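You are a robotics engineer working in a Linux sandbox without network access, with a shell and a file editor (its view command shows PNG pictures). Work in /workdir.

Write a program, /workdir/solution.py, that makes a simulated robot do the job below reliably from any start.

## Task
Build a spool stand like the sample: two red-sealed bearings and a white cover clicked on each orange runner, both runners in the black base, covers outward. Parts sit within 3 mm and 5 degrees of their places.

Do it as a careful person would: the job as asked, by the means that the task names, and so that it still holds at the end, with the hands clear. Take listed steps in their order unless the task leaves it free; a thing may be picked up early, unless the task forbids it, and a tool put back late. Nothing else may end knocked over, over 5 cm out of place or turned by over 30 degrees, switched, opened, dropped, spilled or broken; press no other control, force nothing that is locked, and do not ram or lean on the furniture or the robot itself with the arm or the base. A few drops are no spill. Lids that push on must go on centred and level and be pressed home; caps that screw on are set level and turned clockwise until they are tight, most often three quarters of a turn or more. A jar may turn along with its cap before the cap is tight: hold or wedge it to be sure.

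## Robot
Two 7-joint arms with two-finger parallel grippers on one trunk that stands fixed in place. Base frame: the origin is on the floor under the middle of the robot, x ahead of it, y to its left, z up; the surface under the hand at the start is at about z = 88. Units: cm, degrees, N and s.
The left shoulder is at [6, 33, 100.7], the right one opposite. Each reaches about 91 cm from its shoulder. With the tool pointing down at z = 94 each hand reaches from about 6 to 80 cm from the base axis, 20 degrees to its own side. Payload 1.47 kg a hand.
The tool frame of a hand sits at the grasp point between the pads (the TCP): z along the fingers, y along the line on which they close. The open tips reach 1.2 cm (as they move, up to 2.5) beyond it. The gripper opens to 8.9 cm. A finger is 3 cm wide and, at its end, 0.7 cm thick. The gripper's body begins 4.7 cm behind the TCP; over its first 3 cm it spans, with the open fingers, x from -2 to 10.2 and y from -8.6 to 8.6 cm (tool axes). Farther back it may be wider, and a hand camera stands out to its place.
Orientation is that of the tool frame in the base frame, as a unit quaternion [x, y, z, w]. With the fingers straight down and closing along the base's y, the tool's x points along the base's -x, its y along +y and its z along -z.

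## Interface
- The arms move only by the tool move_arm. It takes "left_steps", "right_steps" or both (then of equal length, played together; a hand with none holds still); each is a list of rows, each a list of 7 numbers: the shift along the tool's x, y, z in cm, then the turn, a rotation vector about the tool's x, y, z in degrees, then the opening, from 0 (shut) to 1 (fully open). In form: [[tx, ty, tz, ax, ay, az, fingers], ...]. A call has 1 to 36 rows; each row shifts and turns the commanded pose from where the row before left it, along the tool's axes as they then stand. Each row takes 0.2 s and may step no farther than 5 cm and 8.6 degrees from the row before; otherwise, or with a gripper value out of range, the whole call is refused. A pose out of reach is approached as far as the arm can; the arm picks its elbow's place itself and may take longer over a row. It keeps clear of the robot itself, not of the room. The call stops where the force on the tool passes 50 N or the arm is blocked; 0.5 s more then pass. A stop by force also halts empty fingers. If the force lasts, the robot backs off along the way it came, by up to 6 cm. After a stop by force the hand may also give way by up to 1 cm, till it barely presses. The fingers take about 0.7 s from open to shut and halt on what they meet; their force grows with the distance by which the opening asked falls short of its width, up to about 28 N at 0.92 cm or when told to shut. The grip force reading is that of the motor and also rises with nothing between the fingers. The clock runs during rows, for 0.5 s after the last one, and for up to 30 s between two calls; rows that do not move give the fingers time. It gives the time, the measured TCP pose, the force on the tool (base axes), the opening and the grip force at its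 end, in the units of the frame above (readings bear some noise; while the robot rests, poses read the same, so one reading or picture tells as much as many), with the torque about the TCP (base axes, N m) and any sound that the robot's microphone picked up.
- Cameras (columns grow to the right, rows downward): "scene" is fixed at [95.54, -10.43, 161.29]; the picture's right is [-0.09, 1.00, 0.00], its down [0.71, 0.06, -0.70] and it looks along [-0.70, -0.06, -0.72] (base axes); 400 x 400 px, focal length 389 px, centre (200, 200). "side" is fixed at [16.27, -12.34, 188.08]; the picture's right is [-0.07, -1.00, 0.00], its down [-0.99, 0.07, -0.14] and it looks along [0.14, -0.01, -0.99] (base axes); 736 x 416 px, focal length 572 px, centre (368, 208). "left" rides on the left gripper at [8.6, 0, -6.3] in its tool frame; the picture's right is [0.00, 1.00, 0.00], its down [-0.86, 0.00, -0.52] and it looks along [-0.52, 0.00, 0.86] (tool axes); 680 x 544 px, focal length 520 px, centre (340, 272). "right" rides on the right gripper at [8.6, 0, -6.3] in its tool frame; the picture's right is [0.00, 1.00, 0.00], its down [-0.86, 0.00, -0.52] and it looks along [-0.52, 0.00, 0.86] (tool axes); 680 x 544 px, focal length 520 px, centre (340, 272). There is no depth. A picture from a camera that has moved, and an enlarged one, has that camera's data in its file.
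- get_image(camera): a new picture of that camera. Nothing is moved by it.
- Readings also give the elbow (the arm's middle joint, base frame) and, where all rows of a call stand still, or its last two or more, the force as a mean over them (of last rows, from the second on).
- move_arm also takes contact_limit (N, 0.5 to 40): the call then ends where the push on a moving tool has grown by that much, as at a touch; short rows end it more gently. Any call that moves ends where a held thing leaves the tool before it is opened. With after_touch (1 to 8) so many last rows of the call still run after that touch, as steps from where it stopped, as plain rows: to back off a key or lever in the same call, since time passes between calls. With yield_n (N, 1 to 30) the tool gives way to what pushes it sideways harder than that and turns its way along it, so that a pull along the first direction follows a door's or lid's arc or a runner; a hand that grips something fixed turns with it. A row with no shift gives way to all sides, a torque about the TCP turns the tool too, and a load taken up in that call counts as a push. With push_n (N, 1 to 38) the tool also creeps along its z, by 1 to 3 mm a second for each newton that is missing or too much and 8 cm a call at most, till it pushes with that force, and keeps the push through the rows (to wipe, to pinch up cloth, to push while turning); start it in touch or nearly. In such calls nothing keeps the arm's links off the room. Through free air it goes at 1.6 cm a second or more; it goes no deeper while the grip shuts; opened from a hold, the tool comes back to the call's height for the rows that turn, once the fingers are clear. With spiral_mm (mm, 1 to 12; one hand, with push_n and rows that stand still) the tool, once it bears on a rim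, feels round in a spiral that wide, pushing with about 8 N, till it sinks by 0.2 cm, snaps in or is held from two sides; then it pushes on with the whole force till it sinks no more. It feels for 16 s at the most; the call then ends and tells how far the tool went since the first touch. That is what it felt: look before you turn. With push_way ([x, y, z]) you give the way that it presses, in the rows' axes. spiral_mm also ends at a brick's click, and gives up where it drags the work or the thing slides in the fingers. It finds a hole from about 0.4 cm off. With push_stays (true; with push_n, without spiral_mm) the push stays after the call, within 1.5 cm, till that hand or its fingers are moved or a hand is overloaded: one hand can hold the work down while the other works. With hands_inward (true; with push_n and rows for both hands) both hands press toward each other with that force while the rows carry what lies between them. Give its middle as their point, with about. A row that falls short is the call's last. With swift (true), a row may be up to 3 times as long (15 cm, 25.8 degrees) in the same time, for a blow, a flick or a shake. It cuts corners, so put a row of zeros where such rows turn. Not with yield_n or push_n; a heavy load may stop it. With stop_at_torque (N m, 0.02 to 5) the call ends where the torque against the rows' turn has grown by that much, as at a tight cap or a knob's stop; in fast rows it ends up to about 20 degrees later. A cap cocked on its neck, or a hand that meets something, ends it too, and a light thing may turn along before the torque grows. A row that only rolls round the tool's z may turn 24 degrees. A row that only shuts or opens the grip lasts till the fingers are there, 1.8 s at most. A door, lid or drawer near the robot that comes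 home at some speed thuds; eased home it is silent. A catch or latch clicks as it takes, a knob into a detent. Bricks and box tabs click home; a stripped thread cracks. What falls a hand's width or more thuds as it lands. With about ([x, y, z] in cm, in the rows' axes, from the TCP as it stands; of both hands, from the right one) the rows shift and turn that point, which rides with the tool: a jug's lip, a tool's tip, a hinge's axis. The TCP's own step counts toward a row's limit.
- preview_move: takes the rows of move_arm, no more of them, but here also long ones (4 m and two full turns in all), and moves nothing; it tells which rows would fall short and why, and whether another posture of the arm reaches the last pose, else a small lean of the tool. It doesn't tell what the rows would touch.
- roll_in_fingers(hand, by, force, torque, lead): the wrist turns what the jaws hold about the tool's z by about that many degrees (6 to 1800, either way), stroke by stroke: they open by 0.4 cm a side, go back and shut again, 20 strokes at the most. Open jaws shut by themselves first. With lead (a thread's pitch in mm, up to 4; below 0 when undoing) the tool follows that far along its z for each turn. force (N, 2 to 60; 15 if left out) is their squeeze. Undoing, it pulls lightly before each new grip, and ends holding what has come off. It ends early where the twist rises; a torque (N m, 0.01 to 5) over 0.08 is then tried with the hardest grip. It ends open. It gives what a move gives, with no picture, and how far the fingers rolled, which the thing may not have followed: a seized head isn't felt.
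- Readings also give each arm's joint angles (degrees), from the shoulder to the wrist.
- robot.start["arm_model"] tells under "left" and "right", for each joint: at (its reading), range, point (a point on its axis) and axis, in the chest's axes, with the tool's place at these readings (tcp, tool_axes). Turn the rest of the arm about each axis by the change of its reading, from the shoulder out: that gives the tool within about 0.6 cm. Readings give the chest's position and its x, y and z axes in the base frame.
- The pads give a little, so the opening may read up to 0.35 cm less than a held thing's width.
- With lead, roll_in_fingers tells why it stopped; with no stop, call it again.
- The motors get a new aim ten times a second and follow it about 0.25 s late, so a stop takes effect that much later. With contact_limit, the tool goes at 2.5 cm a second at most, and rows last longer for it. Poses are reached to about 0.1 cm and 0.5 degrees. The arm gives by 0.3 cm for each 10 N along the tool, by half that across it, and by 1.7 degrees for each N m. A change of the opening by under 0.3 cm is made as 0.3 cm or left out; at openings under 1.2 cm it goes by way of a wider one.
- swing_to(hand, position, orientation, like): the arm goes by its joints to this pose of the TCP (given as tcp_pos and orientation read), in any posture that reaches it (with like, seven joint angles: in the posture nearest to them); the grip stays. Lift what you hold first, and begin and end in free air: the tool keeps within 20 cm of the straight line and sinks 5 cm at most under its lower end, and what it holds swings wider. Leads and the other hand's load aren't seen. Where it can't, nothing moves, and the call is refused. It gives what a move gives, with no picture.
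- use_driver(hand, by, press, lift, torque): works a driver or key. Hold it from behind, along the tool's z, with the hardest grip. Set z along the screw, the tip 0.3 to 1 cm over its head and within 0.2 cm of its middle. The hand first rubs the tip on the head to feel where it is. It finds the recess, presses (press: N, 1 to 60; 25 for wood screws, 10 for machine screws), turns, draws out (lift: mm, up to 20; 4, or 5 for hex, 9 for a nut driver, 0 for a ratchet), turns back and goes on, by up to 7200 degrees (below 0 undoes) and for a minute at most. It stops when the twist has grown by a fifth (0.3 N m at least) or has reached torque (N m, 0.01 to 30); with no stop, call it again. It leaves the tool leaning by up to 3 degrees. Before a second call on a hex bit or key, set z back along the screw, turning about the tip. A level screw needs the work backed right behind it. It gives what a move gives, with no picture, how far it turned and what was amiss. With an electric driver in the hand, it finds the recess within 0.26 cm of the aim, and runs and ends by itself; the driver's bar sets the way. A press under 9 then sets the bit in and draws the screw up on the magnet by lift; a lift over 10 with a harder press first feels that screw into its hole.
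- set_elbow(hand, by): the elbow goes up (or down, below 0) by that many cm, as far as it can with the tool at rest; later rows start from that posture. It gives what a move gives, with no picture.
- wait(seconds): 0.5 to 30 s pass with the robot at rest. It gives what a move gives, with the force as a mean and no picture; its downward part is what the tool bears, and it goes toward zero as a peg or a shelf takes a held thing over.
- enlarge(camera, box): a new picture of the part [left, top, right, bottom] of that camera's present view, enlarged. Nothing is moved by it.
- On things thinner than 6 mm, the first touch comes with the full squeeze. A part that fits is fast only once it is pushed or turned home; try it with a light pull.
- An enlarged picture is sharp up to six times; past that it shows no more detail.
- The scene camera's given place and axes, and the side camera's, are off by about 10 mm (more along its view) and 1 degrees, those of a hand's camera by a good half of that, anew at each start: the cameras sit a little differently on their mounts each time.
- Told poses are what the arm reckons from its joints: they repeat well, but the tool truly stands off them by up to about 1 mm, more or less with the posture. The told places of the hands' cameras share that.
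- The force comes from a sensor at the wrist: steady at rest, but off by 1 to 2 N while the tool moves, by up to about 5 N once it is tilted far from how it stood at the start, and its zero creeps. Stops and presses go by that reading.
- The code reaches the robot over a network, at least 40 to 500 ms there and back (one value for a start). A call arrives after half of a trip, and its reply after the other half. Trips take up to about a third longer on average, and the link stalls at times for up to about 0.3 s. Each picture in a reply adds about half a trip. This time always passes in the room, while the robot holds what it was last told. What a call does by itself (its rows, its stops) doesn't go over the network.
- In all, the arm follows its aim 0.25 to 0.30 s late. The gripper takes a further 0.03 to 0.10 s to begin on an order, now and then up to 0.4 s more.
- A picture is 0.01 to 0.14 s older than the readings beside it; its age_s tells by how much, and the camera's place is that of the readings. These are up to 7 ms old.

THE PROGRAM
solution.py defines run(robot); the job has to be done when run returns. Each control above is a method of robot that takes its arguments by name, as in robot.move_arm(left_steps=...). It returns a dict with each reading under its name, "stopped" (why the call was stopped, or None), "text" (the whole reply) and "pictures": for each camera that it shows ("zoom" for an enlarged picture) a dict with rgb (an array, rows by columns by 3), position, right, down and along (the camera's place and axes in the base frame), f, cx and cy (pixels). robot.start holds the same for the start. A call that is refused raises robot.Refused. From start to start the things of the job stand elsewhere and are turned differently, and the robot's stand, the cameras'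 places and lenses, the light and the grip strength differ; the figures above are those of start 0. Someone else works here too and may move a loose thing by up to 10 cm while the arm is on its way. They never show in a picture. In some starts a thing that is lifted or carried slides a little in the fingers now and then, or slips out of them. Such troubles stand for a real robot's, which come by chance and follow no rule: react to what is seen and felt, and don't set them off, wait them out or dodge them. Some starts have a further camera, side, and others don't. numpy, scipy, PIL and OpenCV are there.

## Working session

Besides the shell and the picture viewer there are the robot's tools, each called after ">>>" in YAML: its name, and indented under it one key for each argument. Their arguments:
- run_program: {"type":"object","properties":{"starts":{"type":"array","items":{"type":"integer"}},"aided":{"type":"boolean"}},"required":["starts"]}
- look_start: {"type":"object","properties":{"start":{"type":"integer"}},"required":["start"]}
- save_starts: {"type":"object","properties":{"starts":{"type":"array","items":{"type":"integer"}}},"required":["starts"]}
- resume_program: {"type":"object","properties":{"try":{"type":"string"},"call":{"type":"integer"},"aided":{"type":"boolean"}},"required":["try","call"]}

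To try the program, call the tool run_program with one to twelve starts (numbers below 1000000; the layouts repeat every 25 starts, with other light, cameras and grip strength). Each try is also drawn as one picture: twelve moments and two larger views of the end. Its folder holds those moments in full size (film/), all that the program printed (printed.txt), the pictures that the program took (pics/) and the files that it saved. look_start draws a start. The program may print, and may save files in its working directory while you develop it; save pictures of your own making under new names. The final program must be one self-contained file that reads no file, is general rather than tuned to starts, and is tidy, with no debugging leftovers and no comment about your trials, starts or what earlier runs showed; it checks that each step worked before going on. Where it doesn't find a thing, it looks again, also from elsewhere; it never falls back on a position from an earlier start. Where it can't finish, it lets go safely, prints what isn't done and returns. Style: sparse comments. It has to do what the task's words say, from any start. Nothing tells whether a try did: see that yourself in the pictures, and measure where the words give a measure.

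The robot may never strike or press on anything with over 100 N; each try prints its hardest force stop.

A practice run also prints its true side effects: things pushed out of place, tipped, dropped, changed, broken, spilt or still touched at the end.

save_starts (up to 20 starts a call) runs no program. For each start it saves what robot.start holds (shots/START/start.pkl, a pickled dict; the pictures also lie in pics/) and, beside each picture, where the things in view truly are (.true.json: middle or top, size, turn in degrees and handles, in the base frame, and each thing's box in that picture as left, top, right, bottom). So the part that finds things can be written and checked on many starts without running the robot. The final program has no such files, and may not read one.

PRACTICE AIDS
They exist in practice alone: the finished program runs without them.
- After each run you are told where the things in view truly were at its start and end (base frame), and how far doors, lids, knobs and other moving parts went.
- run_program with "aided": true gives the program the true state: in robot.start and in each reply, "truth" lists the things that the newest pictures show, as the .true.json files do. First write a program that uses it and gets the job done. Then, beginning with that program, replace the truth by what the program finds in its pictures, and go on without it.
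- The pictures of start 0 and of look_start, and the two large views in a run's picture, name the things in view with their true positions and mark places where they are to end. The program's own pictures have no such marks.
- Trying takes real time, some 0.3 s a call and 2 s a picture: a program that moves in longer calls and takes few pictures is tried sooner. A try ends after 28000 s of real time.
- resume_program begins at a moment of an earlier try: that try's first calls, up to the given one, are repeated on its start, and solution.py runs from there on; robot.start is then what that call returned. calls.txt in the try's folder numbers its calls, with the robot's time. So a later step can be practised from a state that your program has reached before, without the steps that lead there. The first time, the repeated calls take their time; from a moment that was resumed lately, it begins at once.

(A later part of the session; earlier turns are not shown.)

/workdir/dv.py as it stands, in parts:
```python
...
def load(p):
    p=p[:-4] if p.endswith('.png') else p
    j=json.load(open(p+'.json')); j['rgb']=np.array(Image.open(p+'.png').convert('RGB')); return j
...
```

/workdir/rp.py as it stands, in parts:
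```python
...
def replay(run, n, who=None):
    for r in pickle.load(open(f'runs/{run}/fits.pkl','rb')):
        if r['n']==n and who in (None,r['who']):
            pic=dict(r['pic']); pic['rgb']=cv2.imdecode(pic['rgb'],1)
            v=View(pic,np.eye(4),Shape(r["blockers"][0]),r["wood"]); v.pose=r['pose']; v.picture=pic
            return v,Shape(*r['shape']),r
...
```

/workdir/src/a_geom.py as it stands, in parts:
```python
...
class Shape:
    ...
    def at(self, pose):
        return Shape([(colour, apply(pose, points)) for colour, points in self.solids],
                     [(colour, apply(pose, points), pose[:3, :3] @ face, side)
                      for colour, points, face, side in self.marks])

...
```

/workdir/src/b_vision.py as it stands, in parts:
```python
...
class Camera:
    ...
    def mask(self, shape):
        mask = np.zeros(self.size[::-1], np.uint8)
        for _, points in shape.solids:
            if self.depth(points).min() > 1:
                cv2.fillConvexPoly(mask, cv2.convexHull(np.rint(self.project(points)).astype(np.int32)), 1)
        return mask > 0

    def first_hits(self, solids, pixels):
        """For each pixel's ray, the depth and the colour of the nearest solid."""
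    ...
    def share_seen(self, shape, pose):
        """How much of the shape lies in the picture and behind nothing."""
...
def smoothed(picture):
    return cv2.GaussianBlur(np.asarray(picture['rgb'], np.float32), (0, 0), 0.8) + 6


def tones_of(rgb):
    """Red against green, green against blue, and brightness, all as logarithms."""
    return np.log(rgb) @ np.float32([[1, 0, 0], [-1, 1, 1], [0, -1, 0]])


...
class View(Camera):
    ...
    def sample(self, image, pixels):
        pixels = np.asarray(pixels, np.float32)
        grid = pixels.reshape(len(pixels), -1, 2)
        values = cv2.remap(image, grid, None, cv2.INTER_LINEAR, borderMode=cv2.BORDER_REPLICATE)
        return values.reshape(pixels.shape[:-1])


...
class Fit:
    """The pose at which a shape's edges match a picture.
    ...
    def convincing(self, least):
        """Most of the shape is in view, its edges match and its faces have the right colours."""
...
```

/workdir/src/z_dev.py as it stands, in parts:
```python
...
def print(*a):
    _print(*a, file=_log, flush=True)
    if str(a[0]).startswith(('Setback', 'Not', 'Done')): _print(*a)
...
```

```bash
cd /workdir && cat src/b_vision.py
```

```text
# ---------------------------------------------------------------- seeing

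ON_TABLE = (3, 3, 0.1, 0, 0, 30)
FLUSH = (3, 3, 0.02, 0, 0, 30)
ANYHOW = (3, 3, 1.5, 10, 10, 30)


def ramp(values, zero, one):
    return np.clip((values - zero) / (one - zero), 0, 1)


def told_pose(picture):
    axes = np.column_stack([picture[key] for key in ('right', 'down', 'along')])
    return frame(Rotation.from_matrix(axes).as_matrix(), picture['position'])


class Camera:
    """The lens of a picture, set at a pose, with the things that may stand in its view."""

    def __init__(self, picture, pose, blockers):
        self.pose, self.blockers = pose, blockers
        self.f, self.middle = picture['f'], np.array([picture['cx'], picture['cy']]) - 0.5
        self.size = np.array(np.shape(picture['rgb'])[1::-1])

    def project(self, points, camera=None):
        local = apply(inv(self.pose if camera is None else camera), points)
        return self.middle + self.f * local[..., :2] / np.maximum(local[..., 2:], 0.5)

    def depth(self, points):
        return apply(inv(self.pose), points)[..., 2]

    def on_plane(self, pixels, z):
        rays = np.c_[(pixels - self.middle) / self.f, np.ones(len(pixels))] @ self.pose[:3, :3].T
        return self.pose[:3, 3] + rays * (z - self.pose[2, 3]) / np.minimum(rays[:, 2:], -0.05)

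    def scale(self, point):
        return self.f / max(self.depth(point), 1.0)

    def inside(self, pixels, margin=0):
        return np.all((pixels >= margin) & (pixels <= self.size - 1 - margin), -1)

    def mask(self, shape):
        mask = np.zeros(self.size[::-1], np.uint8)
        for _, points in shape.solids:
            if self.depth(points).min() > 1:
                cv2.fillConvexPoly(mask, cv2.convexHull(np.rint(self.project(points)).astype(np.int32)), 1)
        return mask > 0

    def first_hits(self, solids, pixels):
        """For each pixel's ray, the depth and the colour of the nearest solid."""
        rays = np.c_[(pixels - self.middle) / self.f, np.ones(len(pixels))]
        depth, colours = np.full(len(pixels), np.inf), np.full(len(pixels), '', 'U6')
        to_camera = inv(self.pose)
        for colour, points in solids:
            faces = ConvexHull(apply(to_camera, points)).equations
            slope = rays @ faces[:, :3].T
            cut = -faces[:, 3] / np.where(abs(slope) < 1e-9, 1e-9, slope)
            enter, leave = np.where(slope < 0, cut, 0).max(1), np.where(slope >= 0, cut, np.inf).min(1)
            hit = (enter < leave) & (enter < depth)
            depth[hit], colours[hit] = enter[hit], colour
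        return depth, colours

    def share_seen(self, shape, pose):
        """How much of the shape lies in the picture and behind nothing."""
        grid = np.array(list(itertools.product(np.linspace(0.04, 0.96, 7), np.linspace(0.1, 0.9, 4), (0.2, 0.9))))
        points = apply(pose, shape.points.min(0) + grid * np.ptp(shape.points, axis=0))
        pixels = self.project(points)
        free = self.first_hits(self.blockers.solids, pixels)[0] > self.depth(points) - 0.5
        return np.mean(self.inside(pixels, 12) & free)


def smoothed(picture):
    return cv2.GaussianBlur(np.asarray(picture['rgb'], np.float32), (0, 0), 0.8) + 6


def tones_of(rgb):
    """Red against green, green against blue, and brightness, all as logarithms."""
    return np.log(rgb) @ np.float32([[1, 0, 0], [-1, 1, 1], [0, -1, 0]])


def wood_tone(pictures):
    """The warmest colour that fills a good share of the pictures."""
    tones = np.concatenate([tones_of(smoothed(picture)[::4, ::4]) for picture in pictures])
    warmth = tones[..., :2].sum(-1)
    low, high = np.percentile(warmth, (75, 90))
    return np.median(tones[(warmth > low) & (warmth < high)], 0)


class View(Camera):
    """A hand camera's picture, with colours judged against the wood of the table."""

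    def __init__(self, picture, correction, blockers, wood):
        self.picture, self.told = picture, told_pose(picture)
        super().__init__(picture, self.told @ correction, blockers)
        rgb = smoothed(picture)
        tones, (red, green, blue) = tones_of(rgb), cv2.split(rgb)
        woody = np.all(abs(tones - wood)[..., :2] < (0.11, 0.12), -1)
        self.wood = np.median(tones[woody][::7], 0) if woody.mean() > 0.12 else wood
        warm, yellow, light = cv2.split(tones - self.wood)
        grey = ramp(warm + yellow, -0.1, -0.26)
        self.likeness = {
            'orange': ramp(warm, 0.15, 0.35) * ramp(yellow, -0.02, 0.1),
            'red': ramp(warm - yellow, 0.15, 0.33) * ramp(yellow, 0.08, -0.02),
            'white': grey * ramp(light, -1.25, -0.95),
            'black': np.maximum(grey * ramp(light, 0.0, -0.3), ramp(light, -0.6, -0.9)),
            'bright': grey * ramp(light, -0.45, -0.2),
            'wood': ramp(abs(warm - 0.03), 0.14, 0.08) * ramp(abs(yellow - 0.03), 0.18, 0.1) * (light > -1.1),
        }
        self.lit, self.channels = light > -0.65, np.log([red, green, blue])
        # Linear mixes that vanish on the surroundings, so that shadows do not shift an edge.
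        self.signal = {
            'orange': red - np.exp(self.wood[0]) * green,
            'red': red - green,
            'white': blue - 0.7 * np.exp(-self.wood[0] - self.wood[1]) * red,
            'black': -40 * np.log(red),
            'hole': -40 * np.log(green),
            'crease': 40 * np.log(red),
        }

    def behind(self, shapes):
        """The same view, with these shapes in its way as well."""
        view = copy.copy(self)
        view.blockers = sum(shapes, self.blockers)
        return view

    def sample(self, image, pixels):
        pixels = np.asarray(pixels, np.float32)
        grid = pixels.reshape(len(pixels), -1, 2)
        values = cv2.remap(image, grid, None, cv2.INTER_LINEAR, borderMode=cv2.BORDER_REPLICATE)
        return values.reshape(pixels.shape[:-1])


def along_curve(points, pixels, spacing):
    """Evenly spread points of a closed convex curve, and the outward normals of its picture."""
    sides = np.roll(pixels, -1, 0) - pixels
    lengths = norm(sides, axis=1) + 1e-9
    ends = np.cumsum(lengths)
    count = max(int(ends[-1] / spacing), 12)
    places = (np.arange(count) + 0.5) * ends[-1] / count
    side = np.searchsorted(ends, places)
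    rest = ((ends[side] - places) / lengths[side])[:, None]
    sense = np.sign(np.sum(pixels[:, 0] * sides[:, 1] - pixels[:, 1] * sides[:, 0]))
    normals = sense * sides[side, ::-1] * (1, -1) / lengths[side, None]
    return points[side] * rest + np.roll(points, -1, 0)[side] * (1 - rest), normals


def visible_edges(view, shape, pose, fine=True):
    """Points of the shape at which the picture should change colour: points, normals, colours."""
    placed = shape.at(pose)
    spacing = np.clip(0.12 * view.scale(placed.centre), 2.5, 8)
    curves = []
    for colour, points in placed.solids:
        if colour != 'steel':
            pixels = view.project(points)
            hull = cv2.convexHull(pixels.astype(np.float32), returnPoints=False)[:, 0]
            curves.append((*along_curve(points[hull], pixels[hull], spacing), colour))
    for colour, points, face, side in placed.marks:
        if (fine or colour == 'red') and angle_between(face, view.pose[:3, 3] - points[0]) < 68:
            points, normals = along_curve(points, view.project(points), 0.7 * spacing)
            curves.append((points, side * normals, colour))
    if not curves:
        return np.zeros((0, 3)), np.zeros((0, 2)), np.zeros(0, 'U6')
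    points, normals = (np.vstack([curve[i] for curve in curves]) for i in (0, 1))
    colours = np.concatenate([[colour] * len(spread) for spread, _, colour in curves])
    pixels = view.project(points)
    probes = np.vstack([pixels + reach * normals for reach in (-2, 1, 3, 7)])
    depth, behind = (a.reshape(4, -1) for a in view.first_hits(placed.solids + view.blockers.solids, probes))
    hidden = (depth < view.depth(points) - 0.3) & (behind != colours)
    blends = (behind[1:] == colours) | ((behind[1:] == 'steel') & (colours == 'white'))
    keep = view.inside(pixels, 5) & ~hidden[:3].any(0) & ~blends[:2].any(0)
    # A side face that shows only as a thin strip has two edges that cannot be told apart.
    crease, same = colours == 'crease', behind[1:] == behind[0]
    strip = crease & same[0] & ~same[2]
    beside = (cdist(pixels, pixels[strip]) < 8) & (normals @ normals[strip].T > 0.95)
    keep &= ~beside.any(1) & (~crease | same.all(0))
    return apply(inv(pose), points[keep]), normals[keep], colours[keep]


def find_edges(view, pixels, normals, colours, reach):
    """How far along each normal the picture's edge lies; NaN where there is none."""
    steps = np.arange(-int(reach) - 6, int(reach) + 6.1, 0.5)
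    lines, across = pixels[:, None] + steps[:, None] * normals[:, None], normals[:, None, ::-1] * (1.5, -1.5)
    offsets = np.full(len(pixels), np.nan)

    def fall(image, rows):
        signal = sum(view.sample(image, lines[rows] + k * across[rows]) for k in (-1, 0, 1)) / 3
        return -ndimage.gaussian_filter1d(signal, 1.5, axis=1, order=1)

    def note_peaks(rows, strength, allowed):
        peak = np.where(allowed, strength, -np.inf).argmax(1).clip(1, len(steps) - 2)
        before, top, after = (strength[np.arange(len(rows)), peak + k] for k in (-1, 0, 1))
        found = np.any(allowed, -1) & (top >= before) & (top >= after) & (top > 0.5)
        exact = steps[peak] + 0.25 * (after - before) / np.maximum(2 * top - before - after, 1e-6)
        offsets[rows[found]] = exact[found]

    for colour in set(colours):
        rows = np.flatnonzero(colours == colour)
        strength, allowed = fall(view.signal[colour], rows), abs(steps) <= min(reach, 5)
        if colour in view.likeness:
            likeness = view.sample(view.likeness[colour], lines[rows])
            change = ndimage.correlate1d(likeness, np.r_[np.ones(8), 0, -np.ones(8)] / 8, axis=1, mode='nearest')
            score = change * (abs(steps) <= reach) * (1 - 0.3 * abs(steps) / reach)
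            allowed = (abs(steps - steps[score.argmax(1), None]) <= 3) & (score.max(1, keepdims=True) > 0.25)
        note_peaks(rows, abs(strength) if colour == 'crease' else strength, allowed)
    # In shade or gloss a colour is lost; close to the expected place any clear edge will do.
    rows = np.flatnonzero(np.isnan(offsets) & (colours != 'red') & (colours != 'crease'))
    if reach < 6 and len(rows):
        note_peaks(rows, 30 * norm([fall(channel, rows) for channel in view.channels], axis=0), abs(steps) <= 3)
    return offsets


class Fit:
    """The pose at which a shape's edges match a picture.

    freedom gives the expected error of the guess along and about `axes`; 0 holds that part fixed.
    """

    def __init__(self, view, shape, guess, freedom=ON_TABLE, axes=np.eye(3), search=1.0):
        self.view, self.shape, self.pose, self.score, self.count = view, shape, guess, 0.0, 0
        pivot = frame(axes, apply(guess, shape.centre))
        local, freedom = inv(pivot) @ guess, np.array(freedom, float)
        scale = view.scale(pivot[:3, 3])
        state = np.zeros(6)

        def posed(values):
            return pivot @ twist(values * freedom) @ local

        for part in (1, 0.7, 0.35, 0.15, 0, 0) if search else (0, 0, 0):
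            reach = max(part * search * scale, 4)
            points, normals, colours = visible_edges(view, shape, posed(state), reach < 6 and part < 0.3)
            if len(points) < 12:
                return
            pixels = view.project(apply(posed(state), points))
            offsets = find_edges(view, pixels, normals, colours, reach)
            seen = np.isfinite(offsets)
            if seen.sum() < 10:
                return
            points, normals, targets = points[seen], normals[seen], (pixels + offsets[:, None] * normals)[seen]

            def misses(values):
                return np.sum((view.project(apply(posed(values), points)) - targets) * normals, 1)

            miss = misses(state)
            slopes = np.column_stack([(misses(state + 1e-3 * unit) - miss) / 1e-3 for unit in np.eye(6)])
            for softness in (1, 0.5, 0.3, 0.2, 0.15):
                weighted = slopes.T * 0.3 / (1 + (miss / (softness * reach)) ** 2) * (4 / reach) ** 2
                state -= np.linalg.solve(weighted @ slopes + np.eye(6), weighted @ miss + state)
                miss = misses(state)
        close = abs(miss) < max(1.3, 0.035 * scale)
        weights = np.where(colours == 'crease', 0.3, 1.0)
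        self.pose, self.count, self.score = posed(state), int(close.sum()), weights[seen][close].sum() / weights.sum()
        self.points, self.normals, self.targets = points[close], normals[close], targets[close]

    def merit(self):
        return self.score * min(self.count, 40)

    def convincing(self, least):
        """Most of the shape is in view, its edges match and its faces have the right colours."""
        view, placed = self.view, self.shape.at(self.pose)
        if self.score < least or self.count < 30 or view.share_seen(self.shape, self.pose) < 0.4:
            return False
        pixels = np.argwhere(view.mask(placed))[::11, ::-1]
        colours = view.first_hits(placed.solids + view.blockers.solids, pixels)[1]
        return all(view.sample(view.likeness[colour], pixels[colours == colour]).mean() > 0.55
                   for colour, share in (('orange', 0.15), ('black', 0.15), ('white', 0.45))
                   if np.mean(colours == colour) > share)

    def stands_alone(self):
        """There is mostly wood around it and no runner on it, so it is no piece of something bigger."""
        view, placed = self.view, self.shape.at(self.pose)
        gap = ndimage.distance_transform_edt(~view.mask(placed)) / view.scale(placed.centre)
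        around = (gap > 0.35) & (gap < 1.1) & ~view.mask(view.blockers)
        bare = self.shape is SHAPES['runner'] or view.likeness['orange'][gap == 0].mean() < 0.15
        return bare and around.any() and view.likeness['wood'][around].mean() > 0.65


def best_fit(view, shape, guesses, freedom=ON_TABLE, axes=np.eye(3), search=1.0):
    best = max((Fit(view, shape, guess, freedom, axes, search) for guess in guesses), key=Fit.merit)
    return restarted(best, 0.2, freedom, axes, 0)


def restarted(fit, distance, freedom, axes, search):
    """A middling fit may have caught on a shadow or a seam of the table; tries again from round about."""
    nearby = [fit.pose @ shift(*step) for step in circle((0, 0), distance, 4)] if 0.3 < fit.score < 0.8 else []
    return max([fit] + [Fit(fit.view, fit.shape, guess, freedom, axes, search) for guess in nearby], key=Fit.merit)


def blobs(view, colours, known):
    """Pixel lists of the patches that have one of these colours and belong to no known shape."""
    mask = np.uint8((sum(view.likeness[colour] for colour in colours) > 0.5) & ~view.mask(sum(known, view.blockers)))
    if colours == ('red',):
        mask = cv2.morphologyEx(mask, cv2.MORPH_CLOSE, np.ones((7, 7)))
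    else:
        mask = cv2.morphologyEx(mask, cv2.MORPH_OPEN, np.ones((7, 7)))
    count, labels, stats, _ = cv2.connectedComponentsWithStats(mask)
    return [np.argwhere(labels == i)[:, ::-1] for i in range(1, count) if stats[i, cv2.CC_STAT_AREA] > 15]


def detect(view, part, table, freedom=ON_TABLE, rest=np.eye(4), known=()):
    """Fits of all things in the picture that look like this part lying on the table."""
    shape, found = part.shape, []
    lying = apply(rest, shape.points)
    low, high = lying.min(0), lying.max(0)
    middle, length = (low + high) / 2, high[0] - low[0]
    for pixels in blobs(view, part.colours, known):
        spots = view.on_plane(pixels, table + 0.75 * (high[2] - low[2]))[:, :2]
        spread, directions = np.linalg.eigh(np.cov(spots.T))
        if not 0.55 * length < np.sqrt(12 * spread[1]) < 1.3 * length:
            continue
        yaw = heading(directions[:, 1])
        guesses = [shift(*spots.mean(0), table) @ turn(z=yaw) @ shift(-middle[0], -middle[1], -low[2]) @ rest
                   for yaw in {'bearing': (0,), 'base': (yaw,)}.get(part.kind, (yaw, yaw + 180))]
        fit = best_fit(view, shape, guesses, part.limited(freedom), search=part.search)
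        if fit.convincing(0.85 - 0.25 * view.share_seen(shape, fit.pose)):
            found.append(fit)
    return found


def detect_loose(view, table, freedom):
    return [(kind, fit) for kind in SHAPES for fit in detect(view, Part(kind), table, freedom)
            if kind == 'bearing' or fit.stands_alone()]


def grouped(fits, scatter):
    """Sorts fits from one view after another by the thing that they show."""
    groups = []
    for fit in fits:
        gaps = [norm((last.pose - fit.pose)[:2, 3]) if last.shape is fit.shape else np.inf for *_, last in groups]
        if min(gaps, default=np.inf) < scatter:
            groups[np.argmin(gaps)].append(fit)
        else:
            groups.append([fit])
    return groups


def camera_correction(groups, table):
    """The camera's offset on its mount, from fits of resting parts seen from several sides."""
    def misses(values):
        result = []
        for fits, (x, y, yaw) in zip(groups, values[6:].reshape(-1, 3)):
            pose = shift(x, y, table - fits[0].pose[2, 3]) @ fits[0].pose @ turn(z=yaw)
            for fit in fits:
                flip = turn(z=180 * (pose[:3, 0] @ fit.pose[:3, 0] < 0))
                pixels = fit.view.project(apply(pose @ flip, fit.points), fit.view.told @ twist(values[:6]))
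                result.append(np.sum((pixels - fit.targets) * fit.normals, 1))
        return np.concatenate(result + [0.1 * values])

    solved = least_squares(misses, np.zeros(6 + 3 * len(groups)), loss='soft_l1')
    return twist(solved.x[:6]), np.percentile(abs(solved.fun), 90)


def shows_right_face(view, part, pose):
    """An open runner's outline fits from both sides, but only its back is smooth."""
    if part.kind != 'runner' or 'cover' in part.mounted or not part.fallen:
        return True
    grid = np.array(list(itertools.product(np.linspace(-3.2, 3.2, 65), np.linspace(0.7, 2.9, 23), [PLATE / 2])))
    light = view.sample(view.channels[0], view.project(apply(pose, grid))).reshape(65, -1)
    fine, coarse = (ndimage.gaussian_filter(light, blur, mode='nearest') for blur in (1, 3.2))
    return (np.percentile(abs(fine - coarse), 90) > 0.015) == (apply(inv(pose), view.pose[:3, 3])[2] > 0)


def with_true_face(view, pose):
    """A cover's outline is the same from both sides; only the rib tells which face is up."""
    flipped = pose @ shift(z=PLATE) @ turn(y=180)
    up, down = (pose, flipped) if pose[2, 2] > 0 else (flipped, pose)
    grid = np.array(list(itertools.product(np.linspace(-1.9, 1.9, 21), np.arange(1.55, 2.8, 0.05), [PLATE + RIB / 3])))
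    light = view.sample(view.channels[1], view.project(apply(up, grid))).reshape(21, -1)
    profile = np.median(light - ndimage.gaussian_filter1d(light, 5, axis=1, mode='nearest'), 0)
    return up if np.ptp(profile[3:-3]) > 0.04 else down
```

```bash
cd /workdir && cat src/a_geom.py && cat dv.py rp.py sub.py st.sh lg.sh && ls -d */ | head -40
```

```text
"""Builds a spool stand: bearings and a cover on each runner, both runners upright in the base.

Units are cm, degrees and N. Poses are 4 x 4 matrices in the robot's base frame.
"""
import contextlib
import copy
import functools
import itertools

import cv2
import numpy as np
from scipy import ndimage
from scipy.optimize import least_squares
from scipy.spatial import ConvexHull
from scipy.spatial.distance import cdist
from scipy.spatial.transform import Rotation

inv = np.linalg.inv
norm = np.linalg.norm


class Trouble(Exception):
    """A step did not work."""


class Hindered(Trouble):
    """A hand could not do as it was told."""


# ---------------------------------------------------------------- poses

def frame(rotation=np.eye(3), origin=(0, 0, 0)):
    pose = np.eye(4)
    pose[:3, :3], pose[:3, 3] = rotation, origin
    return pose


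def shift(x=0.0, y=0.0, z=0.0):
    return frame(origin=(x, y, z))


def twist(vector):
    """Pose from a shift and a rotation vector."""
    return frame(cv2.Rodrigues(np.radians(np.asarray(vector[3:], float)))[0], vector[:3])


def turn(x=0.0, y=0.0, z=0.0):
    return twist((0, 0, 0, x, y, z))


def rotvec(pose):
    return Rotation.from_matrix(pose[:3, :3]).as_rotvec(degrees=True)


def apply(pose, points):
    return np.asarray(points, float) @ pose[:3, :3].T + pose[:3, 3]


def raised(pose, by):
    return shift(z=by) @ pose


def heading(vector):
    return np.degrees(np.arctan2(vector[1], vector[0]))


def wrap(angle):
    return (angle + 180) % 360 - 180


def angle_between(a, b):
    return np.degrees(np.arctan2(norm(np.cross(a, b)), np.dot(a, b)))


DOWN = turn(y=180)
UP = np.array([0.0, 0.0, 1.0])
TABLE = 88.0


# ---------------------------------------------------------------- shapes of the parts
# Runner and cover: x along the part, y from the edge that meets the base, z out of the lower face.

PLATE, WIDTH, TONGUE, PEG_TOP, COVER_SEAT, RIB = 0.8, 3.68, 1.15, 2.2, 1.6, 0.3
AXLES, MIDDLE_PEG = ((-4.215, 2.95), (4.215, 2.95)), (0.0, 1.1)
BEARING_RADIUS, BEARING_HEIGHT, BEARING_SEAT = 1.1, 0.7, 0.85
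BASE_HEIGHT, SLOT_OFFSET = 1.5, 1.35
THICKNESS = COVER_SEAT + PLATE + RIB
ON_PEG_AND_TONGUE = 142


def circle(centre, radius, count=24):
    angles = np.arange(count) * 2 * np.pi / count
    return np.asarray(centre) + radius * np.c_[np.cos(angles), np.sin(angles)]


def rectangle(x0, x1, y0, y1):
    return np.array([(x0, y0), (x1, y0), (x1, y1), (x0, y1)], float)


def level(outline, z):
    return np.c_[outline, np.full(len(outline), z)]


def prism(outline, z0, z1):
    return np.vstack([level(outline, z0), level(outline, z1)])


class Shape:
    """Convex solids, and closed curves on their faces, each with its colour."""

    def __init__(self, solids, marks=()):
        self.solids, self.marks = list(solids), list(marks)
        self.points = np.vstack([points for _, points in self.solids])
        self.centre = (self.points.min(0) + self.points.max(0)) / 2

    def at(self, pose):
        return Shape([(colour, apply(pose, points)) for colour, points in self.solids],
                     [(colour, apply(pose, points), pose[:3, :3] @ face, side)
                      for colour, points, face, side in self.marks])

    def laid(self, pose, table, roll=0):
        """The pose set down on the table, with this roll about its length; with None, tilted as it is."""
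        lying = frame(pose[:3, :3]) if roll is None else turn(z=heading(pose[:3, 0])) @ turn(x=roll)
        x, y, _ = apply(pose, self.centre) - apply(lying, self.centre)
        return shift(x, y, table - apply(lying, self.points)[:, 2].min()) @ lying

    def plain(self):
        return Shape(('steel', points) for _, points in self.solids)

    def __add__(self, other):
        return Shape(self.solids + other.solids, self.marks + other.marks)


def plate_outline():
    half = np.array([(5.6, 0), (5.6, 2.25), (5.42, 2.99), (4.9, 3.5), (4.43, WIDTH)])
    return np.vstack([half, half[::-1] * (-1, 1)])


def creases(outline, z0, z1):
    return [('crease', level(outline, z1), UP, 1), ('crease', level(outline, z0), -UP, 1)]


def runner_shape():
    tongue = np.vstack([prism(rectangle(-2.5, 2.5, 0.15 - TONGUE, 0.3), 0, PLATE),
                        prism(rectangle(-2.35, 2.35, -TONGUE, 0), 0.15, PLATE - 0.15)])
    pegs = [np.vstack([prism(circle(at, 0.38), PLATE, PEG_TOP - 0.12), level(circle(at, 0.3), PEG_TOP)])
            for at in (*AXLES, MIDDLE_PEG)]
    block = prism(rectangle(-2.58, 2.58, 0.2, 1.98), PLATE, COVER_SEAT)
    return Shape([('orange', points) for points in (prism(plate_outline(), 0, PLATE), tongue, block, *pegs)],
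                 creases(plate_outline(), 0, PLATE))


def cover_shape():
    rib = prism(rectangle(-2.3, 2.3, 2.0, 2.3), PLATE, PLATE + RIB)
    holes = [('hole', level(circle(at, 0.4), z), face, 1)
             for at in (*AXLES, MIDDLE_PEG) for z, face in ((PLATE, UP), (0, -UP))]
    return Shape([('white', prism(plate_outline(), 0, PLATE)), ('white', rib)],
                 holes + creases(plate_outline(), 0, PLATE))


def bearing_shape():
    seals = [('red', level(circle((0, 0), radius, 48), z), face, side)
             for radius, side in ((0.915, 1), (0.595, -1)) for z, face in ((BEARING_HEIGHT, UP), (0, -UP))]
    return Shape([('steel', prism(circle((0, 0), BEARING_RADIUS), 0, BEARING_HEIGHT))], seals)


def base_shape():
    corners = np.vstack([circle(at, 0.6, 16) for at in rectangle(-5.6, 5.6, -3.4, 3.4)])
    slots = [level(rectangle(-2.53, 2.53, y - 0.42, y + 0.42), BASE_HEIGHT) for y in (-SLOT_OFFSET, SLOT_OFFSET)]
    return Shape([('black', prism(corners, 0, BASE_HEIGHT))], [('hole', slot, UP, 1) for slot in slots])


SHAPES = {'runner': runner_shape(), 'cover': cover_shape(), 'bearing': bearing_shape(), 'base': base_shape()}


class Part:
    """A loose part, with whatever has been mounted on it."""

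    def __init__(self, kind, pose=None):
        self.kind, self.pose = kind, pose
        self.mounted = {}
        self.fastened = self.lost = self.fallen = self.elusive = False
        self.search = 0.25 if kind == 'bearing' else 1.0

    @property
    def shape(self):
        """After a fall, loose bearings may be gone, so their seals are not looked for."""
        unsure = self.fallen and not self.fastened
        return sum(((part.shape.plain() if unsure and part.kind == 'bearing' else part.shape).at(SEATS[seat])
                    for seat, part in self.mounted.items()), SHAPES[self.kind])

    @property
    def centre(self):
        return apply(self.pose, SHAPES[self.kind].centre)

    @property
    def rests(self):
        """The ways in which it may lie."""
        if self.kind in ('bearing', 'base') or not self.fallen:
            return [np.eye(4)]
        others = (90, -90) if self.fastened else (ON_PEG_AND_TONGUE,) if self.kind == 'runner' else ()
        return [turn(x=angle) for angle in (0, 180, *others)]

    @property
    def askew(self):
        """Whether it stands on edge or rests on something else."""
        upright = self.pose[2, 2]
        flat = self.shape.laid(self.pose, TABLE, 0 if upright > 0 else 180)
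        lift = (self.centre - apply(flat, SHAPES[self.kind].centre))[2]
        return self.fallen and (-0.97 < upright < 0.993 or lift > 0.28)

    def fall(self):
        self.lost = self.fallen = True
        self.pose = shift(*self.centre[:2], TABLE) @ turn(z=heading(self.pose[:3, 0]))

    def settle(self, table):
        """Takes it to rest on the table; face down it may lie tilted, on the rib."""
        self.fallen = self.pose[2, 2] < 0
        self.pose = self.shape.laid(self.pose, table, None if self.fallen else 0)

    def limited(self, freedom):
        """A bearing's turn about its own axis does not show."""
        return np.array(freedom) * (1, 1, 1, 1, 1, self.kind != 'bearing')

    @property
    def colours(self):
        own = {'runner': 'orange', 'cover': 'bright', 'bearing': 'red', 'base': 'black'}[self.kind]
        return (own, 'bright') if 'cover' in self.mounted else (own,)


SEATS = {
    'axle 1': shift(*AXLES[0], BEARING_SEAT),
    'axle 2': shift(*AXLES[1], BEARING_SEAT),
    'cover': shift(z=COVER_SEAT),
    'slot 1': shift(0, PLATE / 2 - SLOT_OFFSET, BASE_HEIGHT) @ turn(x=90),
    'slot 2': turn(z=180) @ shift(0, PLATE / 2 - SLOT_OFFSET, BASE_HEIGHT) @ turn(x=90),
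}


def tip_reach(opening):
    """How far the finger tips stand beyond the TCP; the fingers swing on 5.5 cm links."""
    return np.sqrt(5.5 ** 2 - (opening / 2 - 0.9) ** 2) - 3.0


def finger_shape(opening):
    inner, tip = opening / 2, tip_reach(opening)
    return Shape(('steel', prism(rectangle(-1.6, 1.6, side * inner, side * (inner + thick)), -4.0, end))
                 for side in (-1, 1) for thick, end in ((0.75, tip), (1.4, tip - 1.8)))


import pickle,glob,time,sys
exec(''.join(open(f).read() for f in sorted(glob.glob('src/[a-y]_*.py'))))
np.set_printoptions(suppress=True,precision=3,linewidth=200)
KIND={'runner':'runner','runner cover':'cover','stand base':'base','red-sealed bearing':'bearing'}
def tpose(t):
    k=KIND[t['name']];c=SHAPES[k].centre
    return k,shift(*t['centre'][:2],88)@turn(z=t['yaw'])@shift(-c[0],-c[1])
def draw(rgb,view,items):
    im=cv2.cvtColor(np.asarray(rgb,np.uint8),cv2.COLOR_RGB2BGR)
    for shape,pose in items:
        p,n,c=visible_edges(view,shape,pose)
        for u in view.project(apply(pose,p)): cv2.circle(im,tuple(np.rint(u).astype(int)),1,(0,255,0),-1)
    return im
import json
from PIL import Image
def load(p):
    p=p[:-4] if p.endswith('.png') else p
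    j=json.load(open(p+'.json')); j['rgb']=np.array(Image.open(p+'.png').convert('RGB')); return j
CAMT=frame(Rotation.from_matrix(np.column_stack([[0,1,0],[-.856,0,-.517],[-.517,0,.856]])).as_matrix(),(8.6,0,-6.3))
def mkview(p,corr=np.eye(4),opening=8.88,wood=None):
    pic=load(p); v=View(pic,corr,finger_shape(8).at(shift(z=500)),wood_tone([pic]) if wood is None else wood); v.blockers=finger_shape(opening).at(v.told@inv(CAMT)); v.picture=pic; return v
from dv import *
def replay(run, n, who=None):
    for r in pickle.load(open(f'runs/{run}/fits.pkl','rb')):
        if r['n']==n and who in (None,r['who']):
            pic=dict(r['pic']); pic['rgb']=cv2.imdecode(pic['rgb'],1)
            v=View(pic,np.eye(4),Shape(r["blockers"][0]),r["wood"]); v.pose=r['pose']; v.picture=pic
            return v,Shape(*r['shape']),r
def show(v,fit,box,k=3):
    im=cv2.cvtColor(np.asarray(v.picture['rgb'],np.uint8),cv2.COLOR_RGB2BGR)
    im=cv2.resize(np.uint8(255*(im[box[1]:box[3],box[0]:box[2]]/255.)**0.7),None,fx=k,fy=k,interpolation=cv2.INTER_CUBIC)
    P=lambda u: tuple(int(x) for x in np.rint((u-box[:2]+0.5)*k-0.5))
    for u in v.project(apply(fit.pose,visible_edges(v,fit.shape,fit.pose)[0])): cv2.circle(im,P(u),1,(255,0,0),-1)
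    if fit.count:
        for u in fit.targets: cv2.circle(im,P(u),1,(0,255,0),-1)
    return im
def sub(f,a,b,n=1):
    f='/workdir/src/'+[x for x in __import__('os').listdir('/workdir/src') if x.startswith(f)][0]
    s=open(f).read(); assert a in s,(f,a); open(f,'w').write(s.replace(a,b,n))
#!/bin/bash
# st.sh run from to : steps only
grep -n "Setback\|FORCED\|^> " /workdir/runs/$1/log.txt | cut -c1-${W:-95} | sed -n "$2,$3p"
#!/bin/bash
# lg.sh run pattern before after [occurrence]
f=$(ls -d /workdir/runs/$1*/ | tail -1)log.txt
n=$(grep -n -- "$2" $f | sed -n "${5:-1}p" | cut -d: -f1)
sed -n "$((n>$3?n-$3:1)),$((n+$4))p" $f | sed 's/move_ //; s/  */ /g; s/; the commanded.*//; s/ F\[[-0-1., ]*\]//' | cut -c1-${W:-160}
__pycache__/
pics/
runs/
shots/
src/
src_bak013/
src_bak014/
src_bak015/
src_bak019/
src_bak020/
start0/
v/
```

```bash
cd /workdir && ls runs | tail -15 && ./st.sh 021_start1035 1 200 | grep -n -B3 -A6 "cannot be found" | head -80; ls runs/021_start1035 | head; ls runs/021_start1035/pics | tail -5
```

```text
020_start3009
020_start3011
020_start3013
021_start1017
021_start1025
021_start1026
021_start1027
021_start1028
021_start1029
021_start1030
021_start1031
021_start1032
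021_start1033
021_start1034
021_start1035
61-420:> stand_up runner(54.30,2.38,88.09 y-94.7 t0.0)
62-421:> pick L runner(54.30,2.38,88.09 y-94.7 t0.0) grip(w4.05 lean0 x-4.2)
63-426:> search L runner(54.30,2.38,88.09 y-94.7 t0.0)
64:433:Setback: a runner cannot be found.
65-434:> find runner(54.30,2.38,88.09 y-94.7 t0.0)
66-436:> search L runner(54.30,2.38,88.09 y-94.7 t0.0)
67-442:> search L runner(64.10,-17.13,93.79 y90.2 t90.5)
68-448:> straighten runner(63.64,-19.03,87.21 y-90.0 t157.6)
69-457:> pick R runner(54.20,2.44,87.84 y-94.7 t1.2) grip(w4.87 lean0 x-0.0)
70-467:> put_aside R
--
72-475:> find runner(54.18,2.96,88.01 y-139.5 t0.0)
73-476:> search L runner(54.18,2.96,88.01 y-139.5 t0.0)
74-483:> search L runner(64.07,-17.03,94.13 y90.2 t92.0)
75:490:Setback: a runner cannot be found.
76-491:> find runner(64.07,-17.03,94.13 y90.2 t92.0)
77-493:> search R runner(64.07,-17.03,94.13 y90.2 t92.0)
78-501:> stand_up runner(54.19,2.95,88.07 y-139.7 t0.0)
79-502:> pick L runner(54.19,2.95,88.07 y-139.7 t0.0) grip(w4.05 lean0 x-4.2)
80-507:> search L runner(54.19,2.95,88.07 y-139.7 t0.0)
81:514:Setback: a runner cannot be found.
82-515:> find runner(54.19,2.95,88.07 y-139.7 t0.0)
83-517:> search L runner(54.19,2.95,88.07 y-139.7 t0.0)
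84-523:> search L runner(64.08,-17.09,94.00 y90.3 t91.9)
85:530:Setback: a runner cannot be found.
86-531:> find runner(64.08,-17.09,94.00 y90.3 t91.9)
87-532:> search R runner(64.08,-17.09,94.00 y90.3 t91.9)
88-540:> stand_up runner(54.19,2.93,88.05 y-139.7 t0.0)
89-541:> pick L runner(54.19,2.93,88.05 y-139.7 t0.0) grip(w4.05 lean0 x-4.2)
90-546:> search L runner(54.19,2.93,88.05 y-139.7 t0.0)
91-552:Setback: a runner has moved.
calls.txt
film
film.png
fit0048.jpg
fit0064.jpg
fit0067.jpg
fit0074.jpg
fit0075.jpg
fit0077.jpg
fit0087.jpg
548_right.png
556_right.json
556_right.png
558_scene.json
558_scene.png
```

```bash
cd /workdir && sed -n 420,447p runs/021_start1035/log.txt | cut -c1-170; python3 - <<'E'
from rp import *
F=pickle.load(open('runs/021_start1035/fits.pkl','rb'))
print([(r['n'],r['who']) for r in F])
E
```

```text
> stand_up runner(54.30,2.38,88.09 y-94.7 t0.0)
> pick L runner(54.30,2.38,88.09 y-94.7 t0.0) grip(w4.05 lean0 x-4.2)
      #327 567.5 move_ l (30.00,35.01,114.14 y0.0 t179.8) F[-0.6, 0.2, 0.1] w6.0 j7=4 e37,125   
      #328 570.6 move_ r (29.88,-34.89,113.92 y-0.5 t179.6) F[0.2, 0.2, 0.3] w3.4 j7=-7 e-30,125   
      #329 574.3 move_ l (55.51,1.13,100.27 y85.4 t179.9) F[-0.5, 0.4, 0.3] w6.0 j7=124 e27,125   
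    fit#330 refit (54.35,2.49,88.10 y-95.3 t0.0) d[-0.12  0.04  0.01][ 0.    0.   -0.61] s0.89 n167
> search L runner(54.30,2.38,88.09 y-94.7 t0.0)
      #331 578.2 move_ l (51.42,2.33,114.18 y0.2 t149.1) F[-0.8, -0.4, 0.4] w6.0 j7=48 e30,130   
      #333 580.9 move_ l (45.45,12.28,114.20 y-0.1 t149.0) F[-0.6, -0.3, 0.5] w6.0 j7=34 e34,129   
      #335 583.5 move_ l (57.42,-7.77,114.27 y-0.1 t148.9) F[-0.5, -0.2, 0.5] w6.0 j7=57 e25,126   
      #337 586.5 move_ l (47.05,2.22,113.38 y0.2 t128.9) F[-0.7, -0.3, 0.6] w6.0 j7=69 e32,130   
      #339 589.7 move_ l (59.34,16.28,114.18 y0.0 t149.0) F[-0.7, -0.2, 0.4] w6.0 j7=26 e32,130   
      #341 592.9 move_ l (41.48,-11.75,114.09 y0.1 t148.9) F[-0.5, -0.1, 0.7] w6.0 j7=70 e26,129   
Setback: a runner cannot be found.
> find runner(54.30,2.38,88.09 y-94.7 t0.0)
      #343 594.2 move_ l (41.50,-11.72,114.09 y0.1 t148.9) F[-0.5, -0.3, 0.7] w8.88 j7=70 e26,129   
> search L runner(54.30,2.38,88.09 y-94.7 t0.0)
      #344 596.2 move_ l (51.44,2.31,114.17 y0.1 t148.9) F[-0.3, -0.3, 0.6] w8.88 j7=48 e30,130   
      #346 600.7 move_ l (45.44,12.21,114.17 y0.1 t148.9) F[-0.7, -0.4, 0.2] w8.88 j7=37 e35,129   
      #348 603.3 move_ l (57.45,-7.67,114.14 y0.1 t149.0) F[-0.5, -0.3, 0.4] w8.88 j7=55 e24,126   
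      #350 607.8 move_ l (54.88,-10.22,103.56 y-32.0 t179.8) F[-0.9, 0.1, -0.1] w8.88 j7=17 e19,118   
    fit#351 refit (64.10,-17.13,93.79 y90.2 t90.5) d[ 0.  0. -0.][0. 0. 0.] s0.00 n0
> search L runner(64.10,-17.13,93.79 y90.2 t90.5)
      #352 610.3 move_ l (57.40,-15.64,114.16 y-0.1 t148.9) F[-0.5, -0.3, 0.4] w8.88 j7=56 e17,121   
      #354 613.5 move_ l (52.86,-7.02,114.15 y-0.1 t148.9) F[-0.6, -0.1, 0.7] w8.88 j7=57 e26,129   
      #356 617.9 move_ l (55.47,-17.51,114.22 y0.3 t149.1) F[-0.6, -0.1, 0.8] w8.88 j7=57 e15,120   
      #358 622.8 move_ l (54.47,-17.10,113.31 y-0.5 t129.0) F[-0.5, -0.4, 0.4] w8.88 j7=78 e20,126   
      #360 629.1 move_ l (66.89,-3.04,114.11 y-0.0 t149.1) F[-0.4, -0.3, 0.4] w8.88 j7=43 e23,123   
[(241, 'refit'), (244, 'refit'), (256, 'refit'), (256, 'refit'), (256, 'refit'), (258, 'refit'), (266, '<genexpr>'), (266, '<genexpr>'), (275, 'refit'), (290, 'refit'), (290, 'refit'), (290, 'refit'), (294, 'refit'), (300, '<genexpr>'), (300, '<genexpr>'), (303, '<genexpr>'), (303, '<genexpr>'), (306, '<genexpr>'), (306, '<genexpr>'), (307, 'hand_over'), (316, 'refit'), (317, '<genexpr>'), (317, '<genexpr>'), (319, '<genexpr>'), (319, '<genexpr>'), (326, 'refit'), (326, 'refit'), (330, 'refit'), (351, 'refit'), (364, 'refit'), (366, 'refit'), (368, 'refit'), (368, 'refit'), (371, 'refit'), (371, 'refit'), (371, 'refit'), (390, 'refit'), (410, 'refit'), (410, 'refit'), (410, 'refit'), (414, 'refit'), (435, 'refit'), (454, 'refit'), (454, 'refit'), (454, 'refit'), (458, 'refit'), (470, 'refit'), (476, '<genexpr>'), (476, '<genexpr>'), (479, '<genexpr>'), (479, '<genexpr>'), (482, '<genexpr>'), (482, '<genexpr>'), (483, 'hand_over'), (491, 'refit'), (492, '<genexpr>'), (492, '<genexpr>'), (495, '<genexpr>'), (495, '<genexpr>'), (503, 'refit')]
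```

View /workdir/runs/021_start1035/fit0414.jpg

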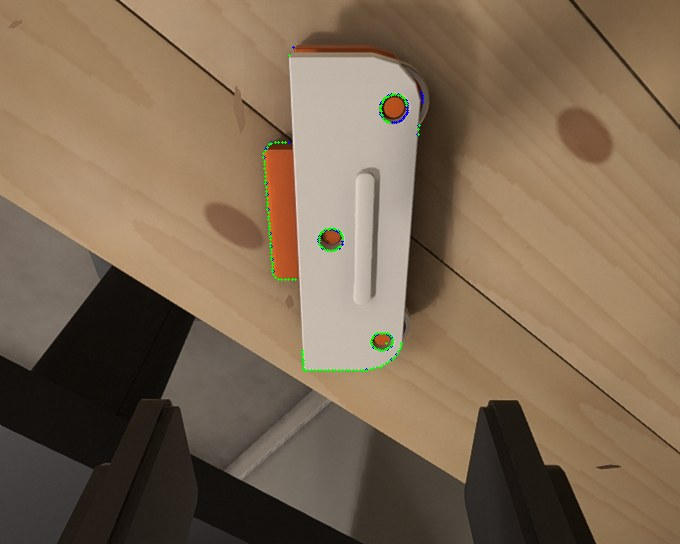

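```bash
cd /workdir && python3 - <<'E'
from rp import *
v,sh,r=replay('021_start1035',414)
print(len(v.blockers.solids))
for c,p in v.blockers.solids: print(c,p.min(0),p.max(0))
f=Fit(v,sh,r['out'],search=0)
print(f.score,f.count,v.share_seen(sh,f.pose),f.convincing(0.5))
E
grep -n "^> \|Setback\|FORCED" runs/021_start1035/log.txt | sed -n 1,62p | cut -c1-110; cat runs/021_start1035/printed.txt | tail -30 | cut -c1-200
```

```text
8
steel [50.481  2.476 97.876] [ 53.416   5.131 103.969]
steel [50.062  2.476 99.676] [ 53.414   5.623 103.969]
steel [54.842 -2.676 97.868] [ 57.776  -0.021 103.961]
steel [54.842 -3.173 99.667] [ 58.194  -0.026 103.961]
steel [ 28.402 -30.47  112.787] [ 31.612 -29.72  118.003]
steel [ 28.402 -30.47  114.587] [ 31.609 -29.07  118.003]
steel [ 28.402 -40.1   112.787] [ 31.612 -39.35  118.003]
steel [ 28.402 -40.75  114.587] [ 31.609 -39.35  118.003]
0.8969072164948454 174 1.0 False
1:> take_stock
11:> take_stock
13:> calibrate L
26:> calibrate R
40:> take_stock
42:> pick R runner(56.38,2.01,88.00 y-90.8 t0.0) grip(w4.83 lean0 x-0.0)
51:> put_down R (53.74,2.02,88.00 y-90.8 t0.0)
55:FORCED runner runner(53.77,2.06,90.54 y-90.8 t0.6)
58:Setback: a runner slipped out of the right hand.
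60:> find runner(55.03,2.04,88.00 y-90.8 t0.0)
61:> search L runner(55.03,2.04,88.00 y-90.8 t0.0)
68:> pick L bearing(56.72,-8.14,88.00 y0.0 t0.0) grip(w2.20 lean0 x0.0)
76:> mount L runner(54.02,2.23,88.07 y-95.0 t0.0) axle 1 
86:FORCED bearing bearing(57.35,6.19,90.41 y89.7 t0.2)
89:Setback: a bearing slipped out of the left hand.
91:> find bearing(57.34,6.18,88.00 y89.7 t0.0)
95:> pick L bearing(52.21,-14.83,88.00 y0.0 t0.0) grip(w2.20 lean0 x0.0)
103:> mount L runner(54.00,2.28,88.05 y-95.2 t0.0) axle 2 
120:> pick R cover(51.64,-26.70,88.00 y-83.8 t0.0) grip(w3.68 lean0 x-0.0)
130:> mount R runner(54.01,2.32,88.03 y-95.5 t0.0) cover 
132:FORCED cover cover(51.68,-26.73,91.57 y-83.7 t0.3)
135:Setback: a cover slipped out of the right hand.
137:> find cover(53.51,-26.56,88.00 y-83.7 t0.0)
139:> search R cover(53.51,-26.56,88.00 y-83.7 t0.0)
145:> pick R cover(51.81,-26.55,88.04 y-83.2 t0.0) grip(w3.68 lean0 x-0.0)
154:> mount R runner(54.01,2.32,88.03 y-95.5 t0.0) cover 
173:> click_cover runner(54.08,2.26,88.16 y-95.0 t0.0)
186:> pick R runner(80.91,-4.17,88.00 y87.0 t0.0) grip(w5.16 lean32 x-0.0)
194:> put_down R (53.69,-6.94,88.00 y147.0 t0.0)
204:> pick R bearing(69.98,-20.46,88.00 y0.0 t0.0) grip(w2.20 lean0 x0.0)
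212:> mount R runner(53.69,-6.94,88.00 y147.0 t0.0) axle 1 
228:> pick L bearing(64.03,18.09,88.00 y0.0 t0.0) grip(w2.20 lean0 x0.0)
239:> mount L runner(53.97,-6.83,88.07 y147.0 t0.0) axle 2 
256:> pick R cover(63.88,-23.17,88.00 y65.8 t0.0) grip(w3.68 lean0 x0.0)
263:Setback: a cover has moved.
264:> pick R cover(62.32,-28.02,88.02 y66.0 t0.0) grip(w3.68 lean0 x-0.0)
272:> mount R runner(54.04,-6.74,88.12 y145.9 t0.0) cover 
290:> click_cover runner(53.98,-6.83,88.16 y146.2 t0.0)
303:> stand_up runner(54.20,-6.68,88.04 y146.0 t0.0)
304:> place_base
305:> pick R base(67.79,-6.78,88.00 y89.6 t0.0) grip(w8.00 lean0 x0.0)
313:> put_down R (65.00,-18.00,88.00 y89.6 t0.0)
315:FORCED base base(67.99,-7.08,92.44 y90.2 t0.3)
318:Setback: a base slipped out of the right hand.
319:> find base(68.00,-7.06,88.00 y90.2 t0.0)
321:> search R base(68.00,-7.06,88.00 y90.2 t0.0)
327:> stand_up runner(54.20,-6.68,88.04 y146.0 t0.0)
328:> place_base
329:> pick R base(67.99,-7.09,87.94 y90.4 t0.0) grip(w8.00 lean0 x-0.0)
336:> put_down R (65.00,-18.00,87.94 y90.4 t0.0)
346:> stand_up runner(54.20,-6.68,88.04 y146.0 t0.0)
347:> pick L runner(54.20,-6.68,88.04 y146.0 t0.0) grip(w4.05 lean0 x4.2)
358:FORCED fastened runner(54.34,-6.65,90.53 y145.3 t0.1)
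361:Setback: a runner slipped out of the left hand.
363:> find runner(53.62,-7.68,88.00 y145.3 t0.0)
364:> search R runner(53.62,-7.68,88.00 y145.3 t0.0)
373:> stand_up runner(54.16,-6.67,88.06 y141.0 t0.0)
374:> pick L runner(54.16,-6.67,88.06 y141.0 t0.0) grip(w4.05 lean0 x4.2)
384:> hand_over L R (54.00,-12.00,95.50 y180.0 t45.0) (-0.70,3.60,1.35 y180.0 t90.0) 
403:> mount R base(65.00,-18.00,87.94 y90.4 t0.0) slot 2
420:> stand_up runner(54.30,2.38,88.09 y-94.7 t0.0)
421:> pick L runner(54.30,2.38,88.09 y-94.7 t0.0) grip(w4.05 lean0 x-4.2)
Setback: a runner slipped out of the right hand.
Setback: a bearing slipped out of the left hand.
Setback: a cover slipped out of the right hand.
Setback: a cover has moved.
Setback: a base slipped out of the right hand.
Setback: a runner slipped out of the left hand.
Setback: a runner cannot be found.
Setback: a runner cannot be found.
Setback: a runner cannot be found.
Setback: a runner cannot be found.
Setback: a runner has moved.
JUDGE [[0.09, 0.07], [0.07, 0.06], [0.09, 0.07, 0.06, 0.08]]
calls 504 cpu 225 overhang -0.4
```

```bash
cd /workdir && python3 - <<'E'
from rp import *
for n in (330,414,458,470):
    v,sh,r=replay('021_start1035',n)
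    f=Fit(v,sh,r['out'],search=0)
    placed=sh.at(f.pose)
    pixels = np.argwhere(v.mask(placed))[::11, ::-1]
    colours = v.first_hits(placed.solids + v.blockers.solids, pixels)[1]
    tones=tones_of(smoothed(v.picture))
    print(n,f.score,f.convincing(0.5),'wood',r['wood'],v.wood)
    for c in ('orange','white'):
        px=pixels[colours==c]
        print('  ',c,np.mean(colours==c).round(2),v.sample(v.likeness[c],px).mean().round(2), np.median(tones[px[:,1],px[:,0]],0)-v.wood)
E
```

```text
330 0.8776595744680851 False wood [0.094 0.103 4.369] [0.09  0.099 4.288]
   orange 0.11 0.99 [0.698 0.785 0.084]
   white 0.87 0.0 [-0.029 -0.034  0.883]
414 0.8969072164948454 False wood [0.094 0.102 4.558] [0.091 0.099 4.531]
   orange 0.11 0.98 [ 0.652  0.535 -0.076]
   white 0.86 0.0 [-0.03  -0.034  0.694]
458 0.900523560209424 False wood [0.092 0.1   4.403] [0.091 0.099 4.465]
   orange 0.1 0.99 [ 0.66   0.543 -0.075]
   white 0.87 0.0 [-0.028 -0.031  0.677]
470 0.8986784140969163 True wood [0.184 0.26  4.798] [0.198 0.28  4.797]
   orange 0.11 0.95 [ 0.566  0.383 -0.46 ]
   white 0.87 0.95 [-0.131 -0.205  0.284]
```

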